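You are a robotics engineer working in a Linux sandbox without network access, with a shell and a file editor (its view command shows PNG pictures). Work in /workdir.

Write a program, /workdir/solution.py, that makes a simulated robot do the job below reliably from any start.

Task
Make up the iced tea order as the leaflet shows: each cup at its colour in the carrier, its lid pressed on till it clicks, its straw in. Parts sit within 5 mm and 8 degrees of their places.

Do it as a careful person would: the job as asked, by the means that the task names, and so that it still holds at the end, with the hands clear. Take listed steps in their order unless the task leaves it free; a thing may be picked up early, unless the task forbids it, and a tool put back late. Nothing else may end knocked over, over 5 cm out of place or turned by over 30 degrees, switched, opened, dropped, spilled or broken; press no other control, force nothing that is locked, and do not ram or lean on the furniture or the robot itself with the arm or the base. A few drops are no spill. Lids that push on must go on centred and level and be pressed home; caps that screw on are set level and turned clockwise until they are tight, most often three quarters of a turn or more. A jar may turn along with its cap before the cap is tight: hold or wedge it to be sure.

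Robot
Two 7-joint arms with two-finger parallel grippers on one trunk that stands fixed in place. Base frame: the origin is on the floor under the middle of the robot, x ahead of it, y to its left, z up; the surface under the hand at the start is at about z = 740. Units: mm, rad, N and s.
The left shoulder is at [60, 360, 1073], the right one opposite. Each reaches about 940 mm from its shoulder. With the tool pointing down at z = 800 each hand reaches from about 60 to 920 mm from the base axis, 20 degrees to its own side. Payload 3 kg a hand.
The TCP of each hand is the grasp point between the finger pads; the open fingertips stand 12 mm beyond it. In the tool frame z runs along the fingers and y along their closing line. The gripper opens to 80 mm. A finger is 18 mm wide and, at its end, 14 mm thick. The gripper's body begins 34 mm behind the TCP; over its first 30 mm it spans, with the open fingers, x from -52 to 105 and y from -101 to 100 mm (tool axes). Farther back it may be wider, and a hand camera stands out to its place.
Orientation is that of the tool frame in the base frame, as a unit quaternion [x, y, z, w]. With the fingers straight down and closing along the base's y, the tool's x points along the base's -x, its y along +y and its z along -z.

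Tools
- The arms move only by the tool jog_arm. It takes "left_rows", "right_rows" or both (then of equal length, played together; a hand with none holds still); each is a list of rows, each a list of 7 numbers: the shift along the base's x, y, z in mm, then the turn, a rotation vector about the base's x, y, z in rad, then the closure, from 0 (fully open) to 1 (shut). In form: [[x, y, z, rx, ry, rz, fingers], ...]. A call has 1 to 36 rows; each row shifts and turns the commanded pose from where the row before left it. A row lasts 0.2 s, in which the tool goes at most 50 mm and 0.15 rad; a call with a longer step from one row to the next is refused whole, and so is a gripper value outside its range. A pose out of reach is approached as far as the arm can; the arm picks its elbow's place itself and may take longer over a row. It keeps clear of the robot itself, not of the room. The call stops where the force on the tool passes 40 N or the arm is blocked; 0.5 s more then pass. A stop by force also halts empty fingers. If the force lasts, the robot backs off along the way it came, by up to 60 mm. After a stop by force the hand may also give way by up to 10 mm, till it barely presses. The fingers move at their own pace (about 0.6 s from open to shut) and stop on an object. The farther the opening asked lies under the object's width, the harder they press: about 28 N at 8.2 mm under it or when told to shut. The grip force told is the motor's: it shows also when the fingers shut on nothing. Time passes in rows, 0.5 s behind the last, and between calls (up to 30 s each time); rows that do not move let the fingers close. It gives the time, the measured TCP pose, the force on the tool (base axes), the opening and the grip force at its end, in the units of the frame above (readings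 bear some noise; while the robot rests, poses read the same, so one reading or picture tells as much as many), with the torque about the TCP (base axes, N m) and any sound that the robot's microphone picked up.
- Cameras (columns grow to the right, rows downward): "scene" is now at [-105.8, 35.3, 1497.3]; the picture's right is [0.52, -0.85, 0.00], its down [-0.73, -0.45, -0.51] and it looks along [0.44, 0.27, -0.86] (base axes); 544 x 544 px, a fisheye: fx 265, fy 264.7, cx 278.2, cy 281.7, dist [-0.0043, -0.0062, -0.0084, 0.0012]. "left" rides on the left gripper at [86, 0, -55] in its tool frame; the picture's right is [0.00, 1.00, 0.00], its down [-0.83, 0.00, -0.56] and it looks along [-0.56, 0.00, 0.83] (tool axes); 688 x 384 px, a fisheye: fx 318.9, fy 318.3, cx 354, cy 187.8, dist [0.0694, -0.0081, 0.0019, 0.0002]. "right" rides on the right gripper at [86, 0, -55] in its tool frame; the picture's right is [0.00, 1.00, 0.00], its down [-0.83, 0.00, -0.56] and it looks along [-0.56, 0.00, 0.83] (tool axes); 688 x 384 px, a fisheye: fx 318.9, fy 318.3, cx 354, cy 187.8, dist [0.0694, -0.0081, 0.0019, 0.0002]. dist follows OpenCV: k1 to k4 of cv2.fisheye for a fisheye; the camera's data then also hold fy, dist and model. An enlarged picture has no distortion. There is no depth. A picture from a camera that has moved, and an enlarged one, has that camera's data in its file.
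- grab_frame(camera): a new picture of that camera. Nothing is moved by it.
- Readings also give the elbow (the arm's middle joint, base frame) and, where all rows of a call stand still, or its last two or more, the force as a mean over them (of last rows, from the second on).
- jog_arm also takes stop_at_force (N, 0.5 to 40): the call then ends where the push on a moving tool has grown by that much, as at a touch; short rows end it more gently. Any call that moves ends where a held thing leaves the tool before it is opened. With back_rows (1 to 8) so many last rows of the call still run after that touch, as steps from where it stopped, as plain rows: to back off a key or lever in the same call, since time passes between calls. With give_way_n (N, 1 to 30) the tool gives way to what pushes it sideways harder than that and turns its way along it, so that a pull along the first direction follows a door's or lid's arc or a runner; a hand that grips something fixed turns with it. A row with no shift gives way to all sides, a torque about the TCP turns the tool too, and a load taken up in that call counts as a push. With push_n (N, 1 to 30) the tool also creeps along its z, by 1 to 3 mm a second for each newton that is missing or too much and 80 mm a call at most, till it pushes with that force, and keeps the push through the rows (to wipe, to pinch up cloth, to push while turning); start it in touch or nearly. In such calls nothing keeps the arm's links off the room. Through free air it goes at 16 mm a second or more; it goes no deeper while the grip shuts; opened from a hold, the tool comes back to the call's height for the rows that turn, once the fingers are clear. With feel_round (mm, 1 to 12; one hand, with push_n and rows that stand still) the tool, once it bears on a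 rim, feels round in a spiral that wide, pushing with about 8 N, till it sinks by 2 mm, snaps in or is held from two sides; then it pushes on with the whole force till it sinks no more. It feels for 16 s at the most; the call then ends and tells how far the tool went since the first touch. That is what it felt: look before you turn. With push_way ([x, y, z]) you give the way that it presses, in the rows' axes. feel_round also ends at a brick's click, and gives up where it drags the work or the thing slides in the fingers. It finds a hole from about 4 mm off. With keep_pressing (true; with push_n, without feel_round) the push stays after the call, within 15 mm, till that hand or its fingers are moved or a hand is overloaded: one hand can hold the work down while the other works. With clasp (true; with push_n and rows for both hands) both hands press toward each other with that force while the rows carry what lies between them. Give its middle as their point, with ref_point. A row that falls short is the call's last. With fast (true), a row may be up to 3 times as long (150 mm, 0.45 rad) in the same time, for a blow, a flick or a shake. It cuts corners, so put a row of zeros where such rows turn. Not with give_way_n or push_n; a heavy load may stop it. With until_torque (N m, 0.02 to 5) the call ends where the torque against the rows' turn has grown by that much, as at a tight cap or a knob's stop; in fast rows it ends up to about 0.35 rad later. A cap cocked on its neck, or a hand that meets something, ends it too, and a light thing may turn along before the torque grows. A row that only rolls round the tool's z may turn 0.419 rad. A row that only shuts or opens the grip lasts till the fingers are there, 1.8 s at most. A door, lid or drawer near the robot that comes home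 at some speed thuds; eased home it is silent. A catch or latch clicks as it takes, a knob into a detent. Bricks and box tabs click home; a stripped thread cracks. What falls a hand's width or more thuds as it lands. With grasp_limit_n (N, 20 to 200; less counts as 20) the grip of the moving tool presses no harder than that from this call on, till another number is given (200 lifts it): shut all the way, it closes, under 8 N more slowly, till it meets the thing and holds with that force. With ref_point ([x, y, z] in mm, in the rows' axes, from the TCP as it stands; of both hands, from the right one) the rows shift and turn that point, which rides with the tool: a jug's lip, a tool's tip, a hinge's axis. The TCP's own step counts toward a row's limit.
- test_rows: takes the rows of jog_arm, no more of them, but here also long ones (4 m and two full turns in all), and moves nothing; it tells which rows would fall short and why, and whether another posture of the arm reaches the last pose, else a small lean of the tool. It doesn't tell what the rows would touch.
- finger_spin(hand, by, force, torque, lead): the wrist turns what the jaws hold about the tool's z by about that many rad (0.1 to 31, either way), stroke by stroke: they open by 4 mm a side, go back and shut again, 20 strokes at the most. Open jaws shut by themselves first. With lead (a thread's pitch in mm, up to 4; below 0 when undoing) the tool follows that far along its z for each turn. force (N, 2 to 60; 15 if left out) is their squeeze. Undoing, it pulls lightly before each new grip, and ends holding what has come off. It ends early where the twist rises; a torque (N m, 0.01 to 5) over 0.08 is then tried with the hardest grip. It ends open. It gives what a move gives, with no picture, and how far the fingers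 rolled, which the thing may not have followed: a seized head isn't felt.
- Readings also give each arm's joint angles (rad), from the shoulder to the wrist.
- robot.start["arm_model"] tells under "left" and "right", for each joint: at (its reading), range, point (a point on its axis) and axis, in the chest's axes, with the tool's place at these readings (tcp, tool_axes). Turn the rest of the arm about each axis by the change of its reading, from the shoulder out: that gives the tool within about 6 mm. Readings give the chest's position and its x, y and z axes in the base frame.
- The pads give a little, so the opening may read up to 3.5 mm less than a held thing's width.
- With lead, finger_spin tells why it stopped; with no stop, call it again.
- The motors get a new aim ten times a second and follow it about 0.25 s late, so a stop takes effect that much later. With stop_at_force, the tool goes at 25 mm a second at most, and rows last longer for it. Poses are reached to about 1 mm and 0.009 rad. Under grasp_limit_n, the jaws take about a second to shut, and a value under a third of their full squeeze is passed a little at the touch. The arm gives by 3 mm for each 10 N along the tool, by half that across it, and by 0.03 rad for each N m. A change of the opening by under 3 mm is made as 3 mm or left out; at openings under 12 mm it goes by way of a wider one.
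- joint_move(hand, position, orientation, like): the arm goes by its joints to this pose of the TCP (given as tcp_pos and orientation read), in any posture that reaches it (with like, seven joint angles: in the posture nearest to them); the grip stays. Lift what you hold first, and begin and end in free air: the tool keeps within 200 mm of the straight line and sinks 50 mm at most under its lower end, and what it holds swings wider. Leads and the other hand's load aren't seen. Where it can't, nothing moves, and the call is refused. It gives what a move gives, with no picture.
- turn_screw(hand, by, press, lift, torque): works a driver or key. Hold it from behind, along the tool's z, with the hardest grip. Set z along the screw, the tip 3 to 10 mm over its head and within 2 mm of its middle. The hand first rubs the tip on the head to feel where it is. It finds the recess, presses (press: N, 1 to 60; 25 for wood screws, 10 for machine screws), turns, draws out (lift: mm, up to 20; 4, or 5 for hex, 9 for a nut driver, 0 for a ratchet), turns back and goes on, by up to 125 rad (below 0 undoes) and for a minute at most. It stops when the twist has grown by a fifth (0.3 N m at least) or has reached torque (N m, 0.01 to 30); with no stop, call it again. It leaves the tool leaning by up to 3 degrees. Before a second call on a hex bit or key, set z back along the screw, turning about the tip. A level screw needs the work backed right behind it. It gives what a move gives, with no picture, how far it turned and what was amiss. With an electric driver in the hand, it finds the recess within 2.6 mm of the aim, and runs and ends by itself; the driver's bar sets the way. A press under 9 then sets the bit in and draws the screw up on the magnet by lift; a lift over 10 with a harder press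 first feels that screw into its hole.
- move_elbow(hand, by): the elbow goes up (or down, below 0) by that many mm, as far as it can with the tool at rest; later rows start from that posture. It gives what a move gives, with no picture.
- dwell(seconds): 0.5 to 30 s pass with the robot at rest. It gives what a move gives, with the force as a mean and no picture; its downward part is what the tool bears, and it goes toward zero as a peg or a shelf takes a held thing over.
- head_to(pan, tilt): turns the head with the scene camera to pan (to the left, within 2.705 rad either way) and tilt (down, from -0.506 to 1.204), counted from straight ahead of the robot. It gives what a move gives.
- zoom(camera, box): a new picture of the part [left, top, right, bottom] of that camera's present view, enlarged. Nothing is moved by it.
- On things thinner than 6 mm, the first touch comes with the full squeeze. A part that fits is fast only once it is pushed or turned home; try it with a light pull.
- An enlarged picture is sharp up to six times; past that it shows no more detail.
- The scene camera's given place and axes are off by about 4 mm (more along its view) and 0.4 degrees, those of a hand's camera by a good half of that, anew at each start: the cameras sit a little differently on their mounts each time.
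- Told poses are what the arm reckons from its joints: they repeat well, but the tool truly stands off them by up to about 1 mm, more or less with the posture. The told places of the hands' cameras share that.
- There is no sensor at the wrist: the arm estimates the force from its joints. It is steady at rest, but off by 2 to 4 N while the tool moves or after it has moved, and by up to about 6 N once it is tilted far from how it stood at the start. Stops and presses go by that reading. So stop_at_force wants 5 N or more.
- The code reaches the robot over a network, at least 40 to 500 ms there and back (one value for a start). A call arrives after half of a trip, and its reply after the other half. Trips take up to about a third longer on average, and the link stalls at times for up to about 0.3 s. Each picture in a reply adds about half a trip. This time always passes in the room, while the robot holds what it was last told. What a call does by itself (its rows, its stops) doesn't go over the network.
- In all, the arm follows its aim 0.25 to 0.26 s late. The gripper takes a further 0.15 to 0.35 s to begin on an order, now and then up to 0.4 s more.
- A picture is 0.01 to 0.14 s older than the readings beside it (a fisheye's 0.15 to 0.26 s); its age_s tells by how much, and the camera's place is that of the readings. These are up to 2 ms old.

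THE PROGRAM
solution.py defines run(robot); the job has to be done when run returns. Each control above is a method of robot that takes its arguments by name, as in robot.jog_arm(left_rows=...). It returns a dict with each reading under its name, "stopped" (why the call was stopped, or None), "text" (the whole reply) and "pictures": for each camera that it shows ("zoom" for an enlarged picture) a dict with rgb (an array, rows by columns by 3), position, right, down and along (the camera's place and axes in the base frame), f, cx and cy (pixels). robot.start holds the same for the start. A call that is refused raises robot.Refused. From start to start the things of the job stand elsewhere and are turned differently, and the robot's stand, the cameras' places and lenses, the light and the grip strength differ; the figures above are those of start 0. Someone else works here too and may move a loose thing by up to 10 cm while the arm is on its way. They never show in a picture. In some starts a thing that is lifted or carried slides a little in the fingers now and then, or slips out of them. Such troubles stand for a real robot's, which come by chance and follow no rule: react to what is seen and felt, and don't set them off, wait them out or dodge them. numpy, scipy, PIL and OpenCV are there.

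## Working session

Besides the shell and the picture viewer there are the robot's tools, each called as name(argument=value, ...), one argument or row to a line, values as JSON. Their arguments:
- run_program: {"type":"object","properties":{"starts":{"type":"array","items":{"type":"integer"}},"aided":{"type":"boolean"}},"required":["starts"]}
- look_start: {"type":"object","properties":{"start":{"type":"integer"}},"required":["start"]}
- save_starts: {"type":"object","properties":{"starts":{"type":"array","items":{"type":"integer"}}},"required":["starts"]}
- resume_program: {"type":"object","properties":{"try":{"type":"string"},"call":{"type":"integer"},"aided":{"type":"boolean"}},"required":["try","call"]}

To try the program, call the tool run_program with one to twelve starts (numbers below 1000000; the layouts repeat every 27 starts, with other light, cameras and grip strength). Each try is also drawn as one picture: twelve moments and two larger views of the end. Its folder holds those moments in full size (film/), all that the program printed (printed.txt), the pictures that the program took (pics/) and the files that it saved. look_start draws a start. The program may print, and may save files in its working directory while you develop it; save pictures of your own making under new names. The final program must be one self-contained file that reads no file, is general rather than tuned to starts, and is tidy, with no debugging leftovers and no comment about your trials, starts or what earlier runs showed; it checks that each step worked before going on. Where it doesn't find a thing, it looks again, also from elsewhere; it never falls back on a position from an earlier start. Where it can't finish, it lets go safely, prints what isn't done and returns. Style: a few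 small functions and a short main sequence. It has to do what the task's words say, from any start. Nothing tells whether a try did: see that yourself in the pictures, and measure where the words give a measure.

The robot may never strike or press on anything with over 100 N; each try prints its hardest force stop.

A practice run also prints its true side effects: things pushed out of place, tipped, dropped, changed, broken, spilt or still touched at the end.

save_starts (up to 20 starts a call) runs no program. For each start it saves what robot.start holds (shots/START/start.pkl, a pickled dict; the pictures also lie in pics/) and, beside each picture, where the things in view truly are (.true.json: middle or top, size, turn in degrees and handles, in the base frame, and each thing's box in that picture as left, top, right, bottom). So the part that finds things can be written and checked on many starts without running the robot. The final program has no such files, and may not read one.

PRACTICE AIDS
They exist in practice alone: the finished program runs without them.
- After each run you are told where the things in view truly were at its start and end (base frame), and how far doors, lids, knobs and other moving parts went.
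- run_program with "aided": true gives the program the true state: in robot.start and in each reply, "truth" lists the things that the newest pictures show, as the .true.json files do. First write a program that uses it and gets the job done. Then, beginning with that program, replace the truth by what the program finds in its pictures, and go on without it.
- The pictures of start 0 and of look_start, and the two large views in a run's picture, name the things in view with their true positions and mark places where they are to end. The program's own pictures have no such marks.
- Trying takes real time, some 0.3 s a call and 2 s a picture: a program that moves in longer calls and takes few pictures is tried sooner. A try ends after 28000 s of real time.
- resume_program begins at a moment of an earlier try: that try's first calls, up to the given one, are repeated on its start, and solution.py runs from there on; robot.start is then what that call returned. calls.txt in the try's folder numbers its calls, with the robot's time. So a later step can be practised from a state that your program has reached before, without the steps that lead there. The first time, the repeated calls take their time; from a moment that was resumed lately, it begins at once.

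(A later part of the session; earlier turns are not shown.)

```bash
cd /workdir && cat src/1_parts.py src/2_vision.py
```

```text
"""Makes up the iced tea order: carrier square on the board, then cups, lids and straws, colour by colour.

Each round parks the hands, finds all parts by fitting their outlines to the three cameras' pictures, takes the
next part that is not in its place there, and checks it from close by. Lengths are in mm, poses are 4 x 4 matrices.
A part's origin is the middle of its foot; labels face its -y.
"""
import itertools
from collections import namedtuple
from contextlib import suppress

import cv2
import numpy as np
from numpy.linalg import inv, norm
from scipy.spatial.transform import Rotation

TABLE_Z = 740.0
BOARD_SIZE = (760, 260, 12)
POCKET_X = {"red": 84, "green": 0, "yellow": -84}
HEIGHT = {"board": 12, "block": 33, "carrier": 38, "cup": 95, "lid": 16, "straw": 150}
# How far above its seat a part first meets the thing that takes it, and how far above it waits to be looked at.
ENTRY = {"carrier": 3, "cup": 34, "lid": 6, "straw": 101}
HOVER = {"block": 20, "carrier": 20, "cup": 50, "lid": 66, "straw": 125}
PRESS_FORCES = (17, 23, 29)
MAX_TRIES = 12


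# Geometry

def frame(place=(0, 0, 0), axes=np.eye(3)):
    pose = np.eye(4)
    pose[:3, :3], pose[:3, 3] = axes, place
    return pose


def turn(axis, degrees):
    return frame(axes=Rotation.from_euler(axis, degrees, degrees=True).as_matrix())


def raised(pose, height):
    return frame((0, 0, height)) @ pose


def moved(pose, points):
    return np.asarray(points, float) @ pose[:3, :3].T + pose[:3, 3]


def step_between(start, end):
    """Shift and rotation vector, in the base's axes, that lead from one pose to another."""
    return np.r_[end[:3, 3] - start[:3, 3], Rotation.from_matrix(end[:3, :3] @ start[:3, :3].T).as_rotvec()]


def apart(one, other):
    """The distance and the angle in degrees between two poses."""
    step = step_between(one, other)
    return np.array([norm(step[:3]), np.degrees(norm(step[3:]))])


def tilt_of(pose):
    return np.degrees(np.arccos(np.clip(pose[2, 2], -1, 1)))


def lies_flat(pose):
    return abs(pose[2, 2]) < 0.5


def spin_of(pose):
    return np.degrees(np.arctan2(pose[1, 0] - pose[0, 1], pose[0, 0] + pose[1, 1]))


def levelled(pose, height):
    """The pose set upright about the point of its axis at that height."""
    return frame(moved(pose, (0, 0, height)) - (0, 0, height)) @ turn("z", spin_of(pose))


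def wrapped(degrees):
    return (degrees + 180) % 360 - 180


def lathe(*profile, count=48):
    """Points on circles round the z axis, each circle given as radius and height."""
    a = (np.arange(count) + 0.5) * 2 * np.pi / count
    return np.vstack([np.c_[r * np.cos(a), r * np.sin(a), np.full(count, z)] for r, z in profile])


def lattice(xs, ys, zs):
    return np.stack(np.meshgrid(xs, ys, zs), axis=-1).reshape(-1, 3).astype(float)


DOWN = turn("y", 180)


# Parts

def shape_of(kind, colour):
    """What a part looks like: for each tint, convex pieces that in turn add (True) or cut away (False) its patch."""
    if kind == "cup":
        tea = [(True, lathe((26.3, 75.5)))] if colour == "red" else []
        return {colour: [(True, lathe((21.8, 0), (28.9, 95))), (False, lathe((27.8, 95)))] + tea}
    if kind == "lid":
        return {colour: [(True, lathe((31.4, 0), (31.4, 7.8), (30.2, 9))), (True, lathe((22, 9), (22, 14.5), (20.5, 16)))]}
    if kind == "lid on cup":
        return {colour: [(True, lathe((21.8, -89.3), (28.5, 0)))] + shape_of("lid", colour)[colour]}
    if kind == "straw":
        return {colour: [(True, lathe((4, 0), (4, 150), count=24))]}
    if kind == "carrier":
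        corners = lathe((10, 4), (10, 35), (7.5, 38), count=16)
        cell = corners + np.sign(corners) * (31.5, 29.5, 0)
        pulp = [(True, lattice((-126, 126), (-40, 40), (0, 4)))] + [(True, cell + (x, 0, 0)) for x in POCKET_X.values()]
        return {"pulp": pulp, **{c: [(True, lattice((x - 22, x + 22), (-36, -30), 38))] for c, x in POCKET_X.items()}}
    if kind == "block":
        return {"wood": [(True, lattice((-75, 75), (-20, 20), (0, 33)))]}
    return {"plain": [(True, lattice((-0.5, 0.5), (-0.5, 0.5), 1) * BOARD_SIZE)]}


def skin_of(kind):
    """Points on a part that a hand has to keep clear of. The board's stand for the leaflet leaning behind it."""
    if kind == "cup":
        return lathe(*np.linspace((22, 0), (29, 95), 8), count=20)
    if kind == "lid":
        return lathe((31.5, 0), (31.5, 9), (22, 16), (9, 16), count=20)
    if kind == "straw":
        return lathe(*np.linspace((4, 0), (4, 150), 14), count=10)
    if kind == "carrier":
        return lattice(np.linspace(-126, 126, 19), np.linspace(-40, 40, 7), (0, 38))
    if kind == "block":
        return lattice(np.linspace(-75, 75, 12), np.linspace(-20, 20, 4), (0, 16, 33))
    sheet = lattice(np.linspace(-260, 260, 27), 160, np.linspace(0, 260, 14))
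    return sheet + sheet[:, 2:] * (0, 0.53, 0)


class Part:
    """A thing on the table, with the part that takes it and its seat there."""

    def __init__(self, kind, colour=None, base=None, seat=(0, 0, 0)):
        self.kind, self.colour, self.base, self.seat = kind, colour, base, frame(seat)
        self.name = f"{colour} {kind}" if colour else kind
        self.shape, self.skin, self.height = shape_of(kind, colour), skin_of(kind), HEIGHT[kind]
        self.bounds = np.array([[self.skin.min(0), self.skin.max(0)]])
        self.freedom = np.array([1, 1, 0, 0, 0, 1] if kind == "block" else [1, 1, 1, 1, 1, colour is None])
        self.pose, self.tries = None, 0
        self.placed = self.closed = False

    def middle(self):
        return moved(self.pose, (0, 0, self.height / 2))

    def flipped(self, pose):
        """The pose, end for end, in which a straw or a lid shows the same outline."""
        return pose @ frame((0, 0, 9 if self.kind == "lid" else self.height)) @ DOWN

    def rests_on(self, other):
        return self.placed and (self.base is other or self.base.rests_on(other))


class Trouble(Exception):
    """A step did not work out; the job goes on with a fresh look at the table."""


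class Lost(Trouble):
    """A trouble after which the part has to be searched for anew."""


# Seeing

# Trapezoids over hue (degrees) and saturation.
TINTS = {
    "red": ((-30, -18, 6, 16), (0.22, 0.55, 1, 2)),
    "green": ((85, 110, 160, 180), (0.16, 0.42, 1, 2)),
    "yellow": ((38.5, 42.5, 62, 75), (0.3, 0.6, 1, 2)),
    "pulp": ((22, 29, 42, 48), (0.14, 0.27, 0.44, 0.56)),
    "wood": ((20, 27, 36, 41), (0.25, 0.46, 0.64, 0.74)),
}
# Corners of one open finger's dark pad, in the tool frame.
PAD = np.array([[7.3, 50.5, 10.9], [7.3, 39.8, 10.9], [-4.8, 41.3, 14.2], [-10.1, 41.4, 13.2],
                [-10.1, 40.8, -4.1], [-10.1, 49.1, -4.3], [7.3, 50.3, -4.1]])
# How far a fit may take a pose along the base's x, y and z (mm) and about its own (rad).
FREE = (30, 30, 30, 0.5, 0.5, 0.5)
UPRIGHT = (30, 30, 30, 0, 0, 0.5)
FLAT = (30, 30, 0, 0, 0, 0.5)
SHIFT = (8, 8, 8, 0, 0, 0)
HELD_OUT = (1, 1, 1, 0.05, 0.05, 0)
THREADED = (0.5, 0.5, 10, 0.2, 0.2, 0)


class View:
    """An enlarged picture, balanced to grey, with its camera and a map of the depth beyond which things are hidden."""

    def __init__(self, picture, correction=np.eye(4)):
        self.eye, self.axes = picture["position"], np.array([picture["right"], picture["down"], picture["along"]])
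        self.f, self.centre = picture["f"], np.array([picture["cx"], picture["cy"]])
        rgb = cv2.GaussianBlur(np.asarray(picture["rgb"], np.float32), (0, 0), 0.7) + 1
        few = rgb[::4, ::4].reshape(-1, 3)
        grey = few[(np.ptp(few, axis=1) < 0.25 * few.max(1)) & (few.max(1) > 40) & (few.max(1) < 245)]
        if len(grey) > 500:
            rgb /= np.median(grey / grey.mean(1, keepdims=True), axis=0)
        hue, self.saturation, self.value = cv2.split(cv2.cvtColor(rgb, cv2.COLOR_RGB2HSV))
        self.hue = (hue + 90) % 360 - 90
        self.maps = {"dark": -2 * np.log(self.value), "plain": 6 * np.log(self.value)}
        self.correct(correction)
        self.hide([])

    def correct(self, correction):
        self.eye, self.axes = moved(correction, self.eye), self.axes @ correction[:3, :3].T
        slopes = (np.dstack(np.indices(self.hue.shape)[::-1]) - self.centre) / self.f
        self.rays = np.float32(slopes @ self.axes[:2] + self.axes[2])

    def hide(self, solids):
        """Leaves out what lies behind these convex solids, and also what lies before those that look alike."""
        depth = self.maps["depth"] = np.zeros_like(self.value)
        depth[4:-4, 4:-4] = 1e5
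        for pose, points, alike in solids:
            eye = moved(inv(pose), self.eye)
            gap = np.clip(eye, points.min(0), points.max(0)) - eye
            uv, ahead = self.project(moved(pose, points))
            if gap.any() and np.sum(ahead > 5) > 2:
                polygon, mask = cv2.convexHull(np.int32(uv[ahead > 5].round())), np.zeros(depth.shape, np.uint8)
                inside = cv2.polylines(cv2.fillConvexPoly(mask, polygon, 1), [polygon], True, 1, 5).view(bool)
                entry = np.max(gap[:, None] / (pose[:3, :3].T @ self.rays[inside].T + 1e-9), axis=0)
                depth[inside] = 0 if alike else np.minimum(depth[inside], entry)

    def tint(self, name):
        if name not in self.maps:
            hues, saturations = TINTS[name]
            self.maps[name] = np.float32(np.interp(self.hue, hues, (0, 1, 1, 0)) * np.interp(self.value, (12, 24), (0, 1))
                                         * np.interp(self.saturation, saturations, (0, 1, 1, 0)))
        return self.maps[name]

    def project(self, points):
        """The points' pixels and depths."""
        x, y, depth = np.tensordot(self.axes, points - self.eye, (1, -1))
        depth = np.maximum(depth, 1)
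        return np.stack([self.f * x / depth + self.centre[0], self.f * y / depth + self.centre[1]], axis=-1), depth

    def lookup(self, layer, uv):
        uv = np.clip(uv + 0.5, 0, len(layer) - 1).astype(int)
        return layer[uv[..., 1], uv[..., 0]]

    def shows(self, uv, depth):
        return depth < self.lookup(self.maps["depth"], uv)

    def contrast(self, name, uv, step):
        inner, outer = (cv2.remap(self.tint(name), np.float32(at), None, cv2.INTER_LINEAR, borderMode=cv2.BORDER_REPLICATE)
                        for at in (uv - step, uv + step))
        return np.abs(inner - outer) if name == "plain" else inner - outer


def hull(view, points, pose):
    """A convex piece's contour in the view: its corners, their pixels, and the sides' outward normals and lengths."""
    uv, _ = view.project(moved(pose, points))
    order = cv2.convexHull(np.float32(uv), returnPoints=False).ravel()
    order = np.append(order, order[0])
    sides = np.diff(uv[order], axis=0)
    lengths = norm(sides, axis=1) + 1e-9
    return points[order], uv[order], sides[:, ::-1] * (1, -1) / lengths[:, None], lengths


def outline(view, shape, pose, count, margin):
    """For each tint, the shape's points that lie on the rim of its patch, and the outward normals in the picture."""
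    for name, pieces in shape.items():
        hulls = [(adds, *hull(view, points, pose)) for adds, points in pieces
                 if adds or (view.eye - moved(pose, points[0])) @ pose[:3, 2] > 0]
        points, normals = [], []
        for adds, corners, _, outward, lengths in hulls:
            ends = np.r_[0, np.cumsum(lengths ** 0.7)]
            at = np.interp((np.arange(count) + 0.5) / count * ends[-1], ends, np.arange(len(ends)))
            side = at.astype(int)
            points.append(corners[side] + (at - side)[:, None] * (corners[side + 1] - corners[side]))
            normals.append(outward[side] if adds else -outward[side])
        points, normals = np.vstack(points), np.vstack(normals)
        probes = view.project(moved(pose, points))[0] + np.array([-margin, margin])[:, None, None] * normals
        painted = np.zeros(probes.shape[:2], bool)
        for adds, _, uv, outward, _ in hulls:
            painted[np.all(probes @ outward.T < np.sum(uv[:-1] * outward, axis=1), axis=-1)] = adds
        on_rim = painted[0] & ~painted[1]
        if on_rim.any():
            yield name, points[on_rim], normals[on_rim]


def edge_gaps(view, shape, pose, reach):
    """Rows of: outline point, direction across the outline, distance along it to the seen edge, pixels per mm."""
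    rows = [np.empty((0, 8))]
    for name, points, normals in outline(view, shape, pose, 90, 2.5):
        points = moved(pose, points)
        uv, depth = view.project(points)
        scales = view.f / depth
        span = int(np.clip(reach * np.median(scales), 2, 90)) + 1
        steps = np.arange(-span, span + 1)
        drop = view.contrast(name, uv[:, None] + steps[:, None] * normals[:, None], 1.5 * normals[:, None])
        peaks = drop[:, 1:-1] >= np.maximum(drop[:, :-2], drop[:, 2:])
        best = 1 + np.argmax(peaks * (np.tanh(drop) * np.exp(-0.7 * (steps / span) ** 2))[:, 1:-1], axis=1)
        weights = np.maximum(drop, 1e-6) ** 2 * (np.abs(steps - steps[best, None]) <= 2)
        gaps = np.where(drop[np.arange(len(uv)), best] > 0.25, weights @ steps / weights.sum(1), np.nan)
        across = np.c_[normals, -np.sum(normals * (uv - view.centre), axis=1) / view.f] @ view.axes
        rows.append(np.c_[points, across, gaps / scales, scales][view.shows(uv, depth)])
    return np.vstack(rows)


def fit(views, shape, start, slack, reach=8.0, pivot=(0, 0, 0)):
    """Moves a pose till the shape's outline lies on the pictures' edges. Gives it and the share that lies on them.

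    Colours bleed, so each picture's edges are allowed to lie about a pixel inward or outward all round.
    """
    pose, change, pivot = start, np.zeros(6 + len(views)), moved(start, pivot)
    stiffness = 1 / np.r_[np.maximum(slack, 1e-6), np.ones(len(views))] ** 2
    for width in np.geomspace(reach, 1.2, 3 + int(min(reach, 8))):
        rows = [edge_gaps(view, shape, pose, width) for view in views]
        rows = np.c_[np.vstack(rows), np.repeat(np.eye(len(views)), [len(some) for some in rows], axis=0)]
        seen = rows[np.isfinite(rows[:, 6])]
        gaps, spread = seen[:, 6], np.maximum(width / 4, 0.7 / seen[:, 7])
        levers = np.cross(seen[:, :3] - pivot - change[:3], seen[:, 3:6]) @ start[:3, :3]
        slope, step = np.c_[seen[:, 3:6], levers, seen[:, 8:] / seen[:, 7:8]], 0 * change
        for _ in range(4):
            weighted = slope.T / (3 * spread * (1 + ((gaps - slope @ step) / (2 * spread)) ** 2)) ** 2
            step = np.linalg.solve(weighted @ slope + np.diag(stiffness), weighted @ gaps - stiffness * change)
        change[:6] += step[:6]
        pose = frame(pivot + change[:3], Rotation.from_rotvec(start[:3, :3] @ change[3:6]).as_matrix()) @ frame(-pivot) @ start
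    return pose, np.sum(np.abs(gaps - slope @ step) < np.maximum(0.7, 1.5 / seen[:, 7])) / max(len(rows), 20)


def likeness(views, shape, pose, shifts=np.zeros((1, 3)), count=36):
    """For each shift of the pose: the contrast summed over the outline's visible points, their number, and that of all."""
    total, shown, whole = np.zeros(len(shifts)), np.zeros(len(shifts)), 1e-9
    typical = frame(shifts.mean(0)) @ pose
    for view in views:
        margin = max(1.8, 3.5 * view.f / view.project(typical[:3, 3])[1])
        for name, points, normals in outline(view, shape, typical, count, margin):
            uv, depth = view.project(moved(pose, points) + shifts[:, None])
            visible = view.shows(uv, depth)
            total += np.sum(np.clip(view.contrast(name, uv, margin * normals), 0, 1) * visible, axis=1)
            shown += visible.sum(1)
            whole += len(normals)
    return total, shown, whole


def merit(views, shape, pose, *sampling):
    total, shown, whole = likeness(views, shape, pose, *sampling)
    return total / np.maximum(shown, 0.5 * whole)


def fit_part(views, part, start, slack, height):
    """As fit, turning about that height. A straw's sides fit anywhere along it, so it is slid to where its ends do."""
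    pose, share = fit(views, part.shape, start, slack * part.freedom, 8, (0, 0, height))
    if part.kind == "straw":
        slides = np.arange(-45, 46, 1.5)
        slide = slides[np.argmax(merit(views, part.shape, pose, np.outer(slides, pose[:3, 2]), 120) - np.abs(slides) / 2000)]
        pose, share = fit(views, part.shape, pose @ frame((0, 0, slide)), slack * part.freedom, 6, (0, 0, height - slide))
    return pose, share


def tinted_spots(views, name, spots, radius):
    """The spots that have the tint within that radius in at least two views, or in the only one."""
    votes = 0
    for view in views:
        uv, depth = view.project(spots)
        size = 2 * int(radius * view.f / depth.mean()) + 1
        votes = votes + (view.lookup(cv2.dilate(view.tint(name) * (view.maps["depth"] > 0), np.ones((size, size))), uv) > 0.6)
    return spots[votes >= min(2, len(views))]


def search(views, part, turns, spots, slack, rise=(-7, 20)):
    """The pose that suits the pictures best, starting from these turns with the middle at these spots, and its merit.

    The height of the part's lowest point over the table is taken to lie within rise.
    """
    middle, found = np.array([0, 0, part.height / 2]), []
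    cells = (spots[:, :2] - spots[:, :2].min(0, initial=1e4)) // 160 @ (1, 100)
    for attitude, cell in itertools.product(turns, np.unique(cells)):
        pose = attitude @ frame(-middle)
        lowest = spots[:, 2] + moved(pose, part.skin)[:, 2].min() - TABLE_Z
        shifts = spots[(cells == cell) & (lowest > rise[0]) & (lowest < rise[1])]
        if len(shifts):
            shifts = shifts[np.argsort(-merit(views, part.shape, pose, shifts, 10))[:12]]
            merits = merit(views, part.shape, pose, shifts)
            found.append((merits.max(), frame(shifts[merits.argmax()]) @ pose))
    found.sort(key=lambda entry: -entry[0])
    poses = [fit_part(views, part, pose, slack, middle[2])[0] for _, pose in found[:4]]
    rated = [(pose, merit(views, part.shape, pose)[0]) for pose in poses if moved(pose, part.skin)[:, 2].min() > TABLE_Z - 14]
    return max(rated, key=lambda entry: entry[1], default=(None, 0))


def attitudes(tilts, step):
    """Turns that lean a part by these tilts to all sides, about that many degrees apart."""
    return [turn("z", side) @ turn("y", tilt) for tilt in tilts
            for side in np.linspace(0, 360, 1 + int(359 * np.sin(np.radians(tilt)) / step), endpoint=False)]


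def guesses(part):
    """Turns to search a part in, with the slack and rise for the search: the likely ones first."""
    if part.kind == "cup":
        return [(attitudes((0, 86), 15), FREE, (-7, 22)), (attitudes(range(0, 181, 15), 20), FREE, (-7, 60))]
    if part.kind == "lid":
        return [(attitudes((0, 20), 20), FREE, (-7, 130)), (attitudes((40, 60, 80), 20), FREE, (-7, 120))]
    if part.kind == "straw":
        return [(attitudes((0, 90), 4), FREE, (-7, 22)), (attitudes(range(0, 91, 6), 6), FREE, (-7, 130))]
    if part.kind == "block":
        return [([turn("z", angle) for angle in range(0, 180, 6)], FLAT, (10, 14))]
    if part.placed:
        return [([turn("z", spin_of(part.pose) + angle) for angle in range(-80, 81, 8)], UPRIGHT, (-4, 17))]
    return [([turn("z", angle) for angle in range(0, 360, 8)], FREE, (-4, 17))]


def with_label(views, part, pose):
    """A cup's pose, spun about its axis to where its white label is seen, or else to the side that is not seen."""
    if part.kind != "cup":
        return pose
    wall = lathe(*np.linspace((25.4, 46), (27.2, 70), 7), count=180).reshape(7, 180, 3)
    points, outward = moved(pose, wall), (wall * (1, 1, 0) / 26 - (0, 0, 0.07)) @ pose[:3, :3].T
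    whiteness = np.zeros(180)
    for view in views:
        facing = np.sum((view.eye - points) * outward, axis=-1) / norm(view.eye - points, axis=-1)
        uv, depth = view.project(points)
        weight = np.maximum(facing - 0.15, 0) * view.shows(uv, depth) * view.f / depth
        whiteness += np.sum(weight * (0.5 - view.lookup(view.tint(part.colour), uv)), axis=0)
    sides = np.arange(1, 360, 2)
    cover = np.clip(25.5 - np.abs(wrapped(sides - sides[:, None])) / 2, 0, 1) @ whiteness
    odds = np.exp((cover - cover.max()) / (0.01 * np.ptp(cover) + 1e-9))
    return pose @ turn("z", np.degrees(np.angle(odds @ np.exp(1j * np.radians(sides)))) + 90)


def enlarge(robot, camera, lens, eye, axes, points):
    """A picture of that camera, enlarged so that it just shows these points."""
    local = (np.asarray(points) - eye) @ np.transpose(axes)
    slopes = np.clip(local[:, :2] / np.maximum(local[:, 2:], 1), -1.2, 1.2)
    middle, half = (slopes.min(0) + slopes.max(0)) / 2, max(np.ptp(slopes, axis=0).max() / 2, 0.2)
    ends = middle + half * np.array([[-1, 0], [1, 0], [0, -1], [0, 1]])
    spread = norm(ends, axis=1, keepdims=True) + 1e-9
    uv = lens["f"] * ends * np.arctan(spread) / spread + (lens["cx"], lens["cy"])
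    size = np.array(np.shape(lens["rgb"])[1::-1])
    corners = np.r_[np.clip(uv.min(0), 0, size - 40), np.clip(uv.max(0), 40, size)]
    return robot.zoom(camera=camera, box=[int(c) for c in corners])["pictures"]["zoom"]
```

```bash
cd /workdir && cat src/3_arm.py src/4_table.py
```

```text
# Arms

REACH = 715
ELBOW_UP = [0, 0, 0, 2, 0, 1, 0]
CAMERA = frame((86, 0, -55), np.transpose([[0, 1, 0], [-0.827, 0, -0.562], [-0.562, 0, 0.827]]))


def hand_boxes(opening):
    """Low and high corners, in the tool frame, of the fingers' three sections, the body, its two boxes and its neck."""
    y = opening / 2
    finger = [((-9, y, -4), (9, y + 14, 12)), ((-10, y + 5, -15), (10, y + 21, -4)), ((-11, y + 4, -32), (11, y + 27, -15))]
    fingers = [np.sort(np.multiply(section, (1, side, 1)), axis=0) for section in finger for side in (1, -1)]
    return np.array(fingers + [((-24, -104, -155), (24, 104, -33)), ((-54, -22, -85), (-24, 22, -40)),
                               ((45, -18, -92), (114, 18, -44)), ((-50, -50, -290), (50, 50, -100))])


def box_corners(boxes):
    return np.where(lattice((0, 1), (0, 1), (0, 1)), boxes[:, 1:], boxes[:, :1])


class Arm:
    """One arm with its gripper, its camera and the part that it holds."""

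    def __init__(self, robot, hand):
        self.robot, self.hand, self.side = robot, hand, 1 if hand == "left" else -1
        self.shoulder = np.add(robot.start["chest position"], (60, 360 * self.side, 0))
        self.opening, self.camera_error, self.load, self.heard_click = 80.0, None, None, False
        self.pose = self.width = self.joints = self.origin = None
        self.read(robot.start)

    def read(self, reply):
        before, held, load = self.pose, self.width, self.load
        self.pose = frame(reply[self.hand + "_tcp_pos"], Rotation.from_quat(reply[self.hand + "_orientation"]).as_matrix())
        self.width, self.joints = reply[self.hand + "_width"], reply[self.hand + "_joint angles"]
        self.heard_click |= any(sound in reply["text"].partition("heard")[2] for sound in ("snap", "click"))
        if load:
            load.pose = self.pose @ inv(before) @ load.pose
            if self.width < max(held - 5, 3) or "left the tool" in reply["text"]:
                self.load = load.pose = None
                raise Trouble("it slipped out of the fingers")
        return reply

    def rows(self, poses, stride, twist=0.13):
        rows = []
        for start, end in zip([self.pose] + poses, poses):
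            step = step_between(start, end)
            count = 1 + int(max(norm(step[:3]) / stride, norm(step[3:]) / twist))
            rows += [(step / count).tolist() + [1 - self.opening / 80]] * count
        return rows

    def move(self, poses, stride=36, **options):
        """Goes through the poses, in steps of at most stride per row, and tells why it was stopped, if it was."""
        rows = self.rows(poses + poses[-1:], stride)
        for first in range(0, len(rows), 36):
            reply = self.read(self.robot.jog_arm(**{self.hand + "_rows": rows[first:first + 36]}, **options))
            if reply["stopped"]:
                break
        return reply["stopped"]

    def settle(self, pose):
        for _ in range(3):
            if self.move([pose], 15) or norm(step_between(self.pose, pose) * (1, 1, 0.3, 100, 100, 0)) < 0.8:
                break

    def feel(self, pose):
        """Goes slowly toward the pose until something is touched, and gives how far short of it the hand stopped."""
        self.move([pose], 4, stop_at_force=6)
        return apart(self.pose, pose)[0]

    def press(self, direction):
        """Presses along the direction, harder each time, until a click is heard."""
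        for force in PRESS_FORCES:
            self.move([self.pose] * 6, push_n=force, push_way=direction.tolist())
            if self.heard_click:
                break
        return self.heard_click

    def grip(self, opening):
        self.opening, self.load = min(opening, 80), None
        self.move([self.pose], grasp_limit_n=22)

    def straighten(self):
        """Brings the elbow back up where it has wandered to the side, since that shortens the arm's reach."""
        if abs(self.joints[2]) > 0.5 and not self.load:
            with suppress(self.robot.Refused):
                self.read(self.robot.joint_move(hand=self.hand, position=self.pose[:3, 3].tolist(), like=ELBOW_UP,
                                                orientation=Rotation.from_matrix(self.pose[:3, :3]).as_quat().tolist()))

    def can_follow(self, poses):
        try:
            return "short" not in self.robot.test_rows(**{self.hand + "_rows": self.rows(poses, 1000, 1.5)})["text"]
        except self.robot.Refused:
            return False

    def bearing(self, place):
        return np.degrees(np.arctan2(place[1] - self.shoulder[1], place[0] - self.shoulder[0]))

    def heading(self, pose):
        """The tool's turn about the vertical, counted within the range of the wrist."""
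        middle = self.bearing(pose[:3, 3]) - 45 * self.side
        return middle + wrapped(spin_of(pose @ DOWN) - middle)

    def wrist(self, pose):
        neck, axis = moved(pose, (0, 0, -207)), pose[:3, 2]
        inward = (self.shoulder - neck) * (1, 1, 0)
        inward -= inward @ axis * axis
        return neck + 88 * inward / (norm(inward) + 1e-9)

    def strain(self, pose, lift):
        """How awkward it is to reach this pose and that far above it; infinite where it is out of reach."""
        twist, lean = self.heading(pose) - self.bearing(pose[:3, 3]), 180 - tilt_of(pose)
        stretch = norm(self.wrist(pose) - self.shoulder + [(0, 0, 0), (0, 0, lift)], axis=1).max()
        if stretch > REACH or abs(twist + 45 * self.side) > 150 or lean > 92:
            return np.inf
        return max(0, stretch - 670) ** 2 / 100 + 8 * (twist / 100) ** 2 + 0.6 * lean + lean ** 2 / 100

    def route(self, start, end, height, count=5):
        """Poses that lead up to at least that height, across, turning the way that the wrist allows, and down."""
        places = [np.maximum(pose[:3, 3], (-np.inf, -np.inf, height)) for pose in (start, end)]
        headings = self.heading(start), self.heading(end)
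        leans = [step_between(DOWN, turn("z", -heading) @ pose)[3:] for heading, pose in zip(headings, (start, end))]
        return [frame(place) @ turn("z", heading) @ frame(axes=Rotation.from_rotvec(lean).as_matrix()) @ DOWN
                for place, heading, lean in zip(*(np.linspace(*ends, count) for ends in (places, headings, leans)))] + [end]

    def look(self, points):
        camera = self.pose @ CAMERA
        picture = enlarge(self.robot, self.hand, self.robot.start["pictures"][self.hand], camera[:3, 3], camera[:3, :3].T, points)
        return View(picture) if self.camera_error is None else View(picture, frame(-self.pose[:3, :3] @ self.camera_error))

    def watch(self, points):
        """Turns on the spot toward these points and looks at them."""
        x, y, _ = points.mean(0) - self.pose[:3, 3]
        self.move([frame(self.pose[:3, 3]) @ turn("z", np.degrees(np.arctan2(y, max(x, 30)))) @ turn("y", 166)])
        return self.look(points)

    def calibrate(self):
        """Finds how the camera sits on its mount from where it sees the open fingers' pads."""
        if self.camera_error is None and self.opening == 80:
            view = self.look(moved(self.pose, lattice(0, (-62, 62), 8)))
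            pose, share = fit([view], {"dark": [(True, PAD), (True, PAD * (1, -1, 1))]}, self.pose, SHIFT, 6)
            if share > 0.7:
                self.camera_error = moved(inv(self.pose), pose[:3, 3])


# The table

# Where the hands wait and look from: ahead of and beside the board's middle, height, turn inward.
LOOKOUTS = ((-190, 330, 1110, 25), (15, 250, 1040, 85), (-280, 220, 1100, 0))


class Table:
    """The robot and what it knows of the things before it."""

    def __init__(self, robot):
        self.robot, self.arms = robot, [Arm(robot, "left"), Arm(robot, "right")]
        self.board, self.block = Part("board"), Part("block")
        self.carrier = Part("carrier", None, self.board, (0, -55, 12))
        cups = [Part("cup", colour, self.carrier, (x, 0, 4)) for colour, x in POCKET_X.items()]
        lids = [Part("lid", cup.colour, cup, (0, 0, 89.3)) for cup in cups]
        straws = [Part("straw", lid.colour, lid, (0, 0, -85.3)) for lid in lids]
        self.steps = [[self.carrier], cups, lids, straws]
        self.parts = [self.carrier] + cups + lids + straws
        self.head, self.head_error, self.views, self.giver = None, np.eye(4), [], None

    def partner(self, arm):
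        return self.arms[arm is self.arms[0]]

    def known(self, without=None):
        return [part for part in [self.block] + self.parts if part.pose is not None and part is not without]

    def riders(self, part):
        """The part and those that are fitted to it."""
        return [part] + [other for other in self.parts if other.rests_on(part)]

    def obstacles(self, without=None):
        """Points on all things but that one, and on a hand that holds a part out to the other."""
        points = [moved(part.pose, part.skin) for part in [self.board] + self.known(without)]
        if self.giver:
            points += [moved(self.giver.pose, lattice(*np.linspace(*box, 7).T)) for box in hand_boxes(self.giver.width)]
        return np.vstack(points)

    def inset(self, points):
        """How far inside the board's edges these points lie, seen from above."""
        return np.min(np.divide(BOARD_SIZE[:2], 2) - np.abs(moved(inv(self.board.pose), points)[..., :2]), axis=-1)

    def floor(self, points, margin=3):
        """The height of the table or the board under these points, with the board taken that much larger."""
        return TABLE_Z + BOARD_SIZE[2] * (self.inset(points) > -margin)

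    def centre(self):
        if self.board.pose is not None:
            return self.board.pose[:3, 3]
        return np.array([680, np.mean([self.robot.start[arm.hand + "_tcp_pos"][1] for arm in self.arms]), TABLE_Z])

    def unhide(self, views, part):
        """Has the views leave out what the hands and the other parts hide of this one, and the label of its colour."""
        solids = [(arm.pose, corners, False) for arm in self.arms for corners in box_corners(hand_boxes(arm.width - 4))]
        solids += [(other.pose, points, bool(part.colour) and other.colour == part.colour) for other in self.known(part)
                   for adds, points in next(iter(other.shape.values())) if adds and not other.closed]
        if part.colour and self.carrier.pose is not None:
            solids.append((self.carrier.pose, lattice((-22, 22), (-40, -30), (10, 38)) + (POCKET_X[part.colour], 0, 0), True))
        for view in views:
            view.hide(solids)
        return views

    def update(self, part, pose):
        """Notes a part's new pose; what is fitted to it goes along."""
        for other in self.riders(part)[1:]:
            other.pose = pose @ inv(part.pose) @ other.pose
        part.pose = pose

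    def measure(self, part, views, slack=FREE, pivot=0.9):
        """Fits the part in these views, level if that suits them as well, and tells whether it is there."""
        views, height = self.unhide(views, part), pivot * part.height
        pose, share = fit_part(views, part, part.pose, FLAT if part.placed else slack, height)
        if slack is FREE and not part.placed and tilt_of(pose) < 10:
            level, even = fit(views, part.shape, levelled(pose, height), UPRIGHT * part.freedom, 3, (0, 0, height))
            if even > share - 0.05:
                pose, share = level, even
        if share > 0.55:
            self.update(part, pose)
        return share > 0.55

    def align(self, view, part):
        """Shifts a view's camera so that it sees the part where it is known to be; tells whether it sees it."""
        pose, share = fit(self.unhide([view], part), part.shape, part.pose, SHIFT, 10)
        view.correct(part.pose @ inv(pose))
        return share > 0.5

    def agrees(self, part):
        """Whether the last survey's pictures show the part or one of its riders where it was, or hide that place."""
        counts = [likeness(self.unhide(self.views, each), each.shape, each.pose)[:2] for each in self.riders(part)]
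        return counts[0][1] < 8 or any(total > 0.5 * max(shown, 8) for total, shown in counts)

    def park(self, arm, lookout=LOOKOUTS[0]):
        ahead, beside, height, inward = lookout
        pose = frame(np.r_[self.centre()[:2] + (ahead, beside * arm.side), height]) @ turn("z", -inward * arm.side) @ turn("y", 166)
        if arm.pose[2, 3] < 1000:
            arm.move([raised(arm.pose, 1000 - arm.pose[2, 3])])
        arm.opening = 0 if arm.load else 80
        if any(apart(arm.pose, pose) > (20, 4)) or arm.width < arm.opening - 3:
            arm.move(arm.route(arm.pose, pose, 0)[1:-1], 48)
            arm.straighten()

    def gaze(self, points):
        if self.head is None:
            self.robot.head_to(pan=float(np.arctan2(self.centre()[1], self.centre()[0] + 150)), tilt=0.8)
            self.robot.dwell(seconds=0.5)
            self.head = self.robot.grab_frame(camera="scene")["pictures"]["scene"]
        axes = [self.head["right"], self.head["down"], self.head["along"]]
        return View(enlarge(self.robot, "scene", self.head, self.head["position"], axes, points), self.head_error)

    def overview(self, wide):
        return self.gaze(self.centre() + wide * lattice((-200, 200), (-520, 520), 0))

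    def find_board(self):
        """Finds the straw block by its wood, and the board under it by its edges."""
        views = self.unhide([self.overview(1.15)], self.block)
        spots = self.centre() + lattice(np.arange(-250, 350, 4), np.arange(-450, 450, 4), 28.5)
        turns = [turn("z", angle) for angle in range(-130, -49, 5)]
        block, quality = search(views, self.block, turns, tinted_spots(views, "wood", spots, 5), FLAT)
        if quality > 0.3:
            spots = moved(block, lattice(np.arange(-120, 121, 4), np.arange(-150, 60, 4), -6))
            turns = [turn("z", spin_of(block) + angle) for angle in range(-8, 9)]
            board, quality = search(views, self.board, turns, spots, FLAT)
            self.board.pose = board if quality > 0.35 else None

    def mount_error(self, view, play):
        """The correction, shifting a camera by about that much, that makes it see the board where it is."""
        board, slack = self.board, (play, play, play, 0.01, 0.01, 0.01)
        pose, share = fit(self.unhide([view], board), board.shape, board.pose, slack, 10 + 3 * play, moved(inv(board.pose), view.eye))
        return board.pose @ inv(pose) if share > 0.5 else np.eye(4)

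    def look_around(self, wide):
        """Takes the three cameras' views of the table and makes them agree on the board, as the hands measure it."""
        views = [arm.look(moved(arm.pose @ CAMERA, lattice((-100, 100), (-60, 20), 100))) for arm in self.arms]
        overview = self.overview(wide)
        if not self.views:
            self.board.pose, _ = fit(self.unhide(views, self.board), self.board.shape, self.board.pose, FLAT, 30)
            self.head_error = self.mount_error(overview, 6)
            overview.correct(self.head_error)
        for view in views:
            view.correct(self.mount_error(view, 1))
        self.views = views + [overview]

    def find(self, part, views, spots, least):
        """Searches these spots for a part, first as it usually stands or lies, then in any attitude. Gives its pose or None."""
        views, best = self.unhide(views, part), (None, 0)
        spots = tinted_spots(views, next(iter(part.shape)), spots, {"cup": 14, "carrier": 6}.get(part.kind, 3))
        for turns, slack, rise in guesses(part):
            if best[1] < max(least, 0.6):
                best = max(best, search(views, part, turns, spots, slack, rise), key=lambda entry: entry[1])
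        return with_label(views, part, self.settled(part, best[0])) if best[1] > least else None

    def gap(self, part, pose):
        """How high over the floor the part's lowest point is."""
        points = moved(pose, part.skin)
        return np.min(points[:, 2] - self.floor(points, -3))

    def settled(self, part, pose):
        """The pose made level, and set on the floor, where it nearly is."""
        if tilt_of(pose) < (8 if part.kind == "lid" else 3):
            pose = levelled(pose, part.height / 2)
        gap, play = self.gap(part, pose), 7 * lies_flat(pose) if part.kind == "straw" else 3.5
        return raised(pose, -gap) if gap < play else pose

    def seen_in_seat(self, part):
        """Whether the last survey shows a lid covering its cup's mouth, or a straw standing in its lid."""
        seat = part.base.pose @ part.seat
        if part.kind == "lid":
            return len(tinted_spots(self.unhide(self.views, self.board), part.colour, moved(seat, lathe((20, 12))), 0)) > 28
        return merit(self.unhide(self.views, part), part.shape, seat)[0] > 0.3

    def track(self, part):
        """Searches for a part unless it is seen where it was. One that is in its place has to be clearly seen elsewhere."""
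        if part.pose is not None and self.agrees(part):
            return
        step, fitted = 8 if part is self.carrier else 5, part.placed and part is not self.carrier
        spots = moved(self.board.pose, lattice(np.arange(-650, 650, step), np.arange(-450, 200, step), np.arange(3.5, 150, step)))
        if part.kind in ("lid", "straw") and part.base.placed and self.seen_in_seat(part):
            part.pose, part.placed = part.base.pose @ part.seat, part.kind == "straw"
        elif (pose := self.find(part, self.views, spots, 0.6 if fitted else 0.43)) is None:
            part.pose = part.pose if part.placed or part is self.block else None
        elif not fitted or norm((moved(pose, (0, 0, part.height / 2)) - part.middle())[:2]) > 40:
            self.update(part, pose)
            part.placed = len(self.riders(part)) > 1

    def survey(self):
        """Parks the hands and brings the loose things' poses up to date, looking from elsewhere while one is missing."""
        failures = max([0] + [part.tries - 1 for part in self.parts if part.pose is None])
        for lookout, wide in zip(np.roll(LOOKOUTS, -failures, axis=0), (1, 1.3, 1.6)):
            if self.board.pose is None:
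                for arm in self.arms:
                    self.park(arm, lookout)
                self.find_board()
                if self.board.pose is None:
                    continue
            for arm in self.arms:
                self.park(arm, lookout)
                arm.calibrate()
            self.look_around(wide)
            self.track(self.block)
            for part in [self.carrier] + sorted(self.parts[1:], key=lambda part: part.placed):
                if not (part.closed or part.base.closed or any(arm.load is part for arm in self.arms)):
                    self.track(part)
            if all(part.pose is not None for part in self.parts):
                break
        for arm in self.arms:
            self.park(arm)

    def inspect(self, arm, part, anchor=None):
        """Close views of a part: that hand's, and with an anchor a second one, made to agree with the first on it.

        There are none where the anchor is not seen.
        """
        points = np.vstack([moved(each.pose, box_corners(each.bounds + [[-15], [15]])[0]) for each in (part, anchor or part)])
        views = [arm.look(points)]
        if self.giver:
            return views + [self.gaze(points)]
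        if anchor is None:
            return views
        sightings = int(self.measure(anchor, views))
        for look in (self.partner(arm).watch, self.gaze):
            if sightings < 2 and self.align(view := look(points), anchor):
                views, sightings = views + [view], sightings + 1
        return views if sightings else []
```

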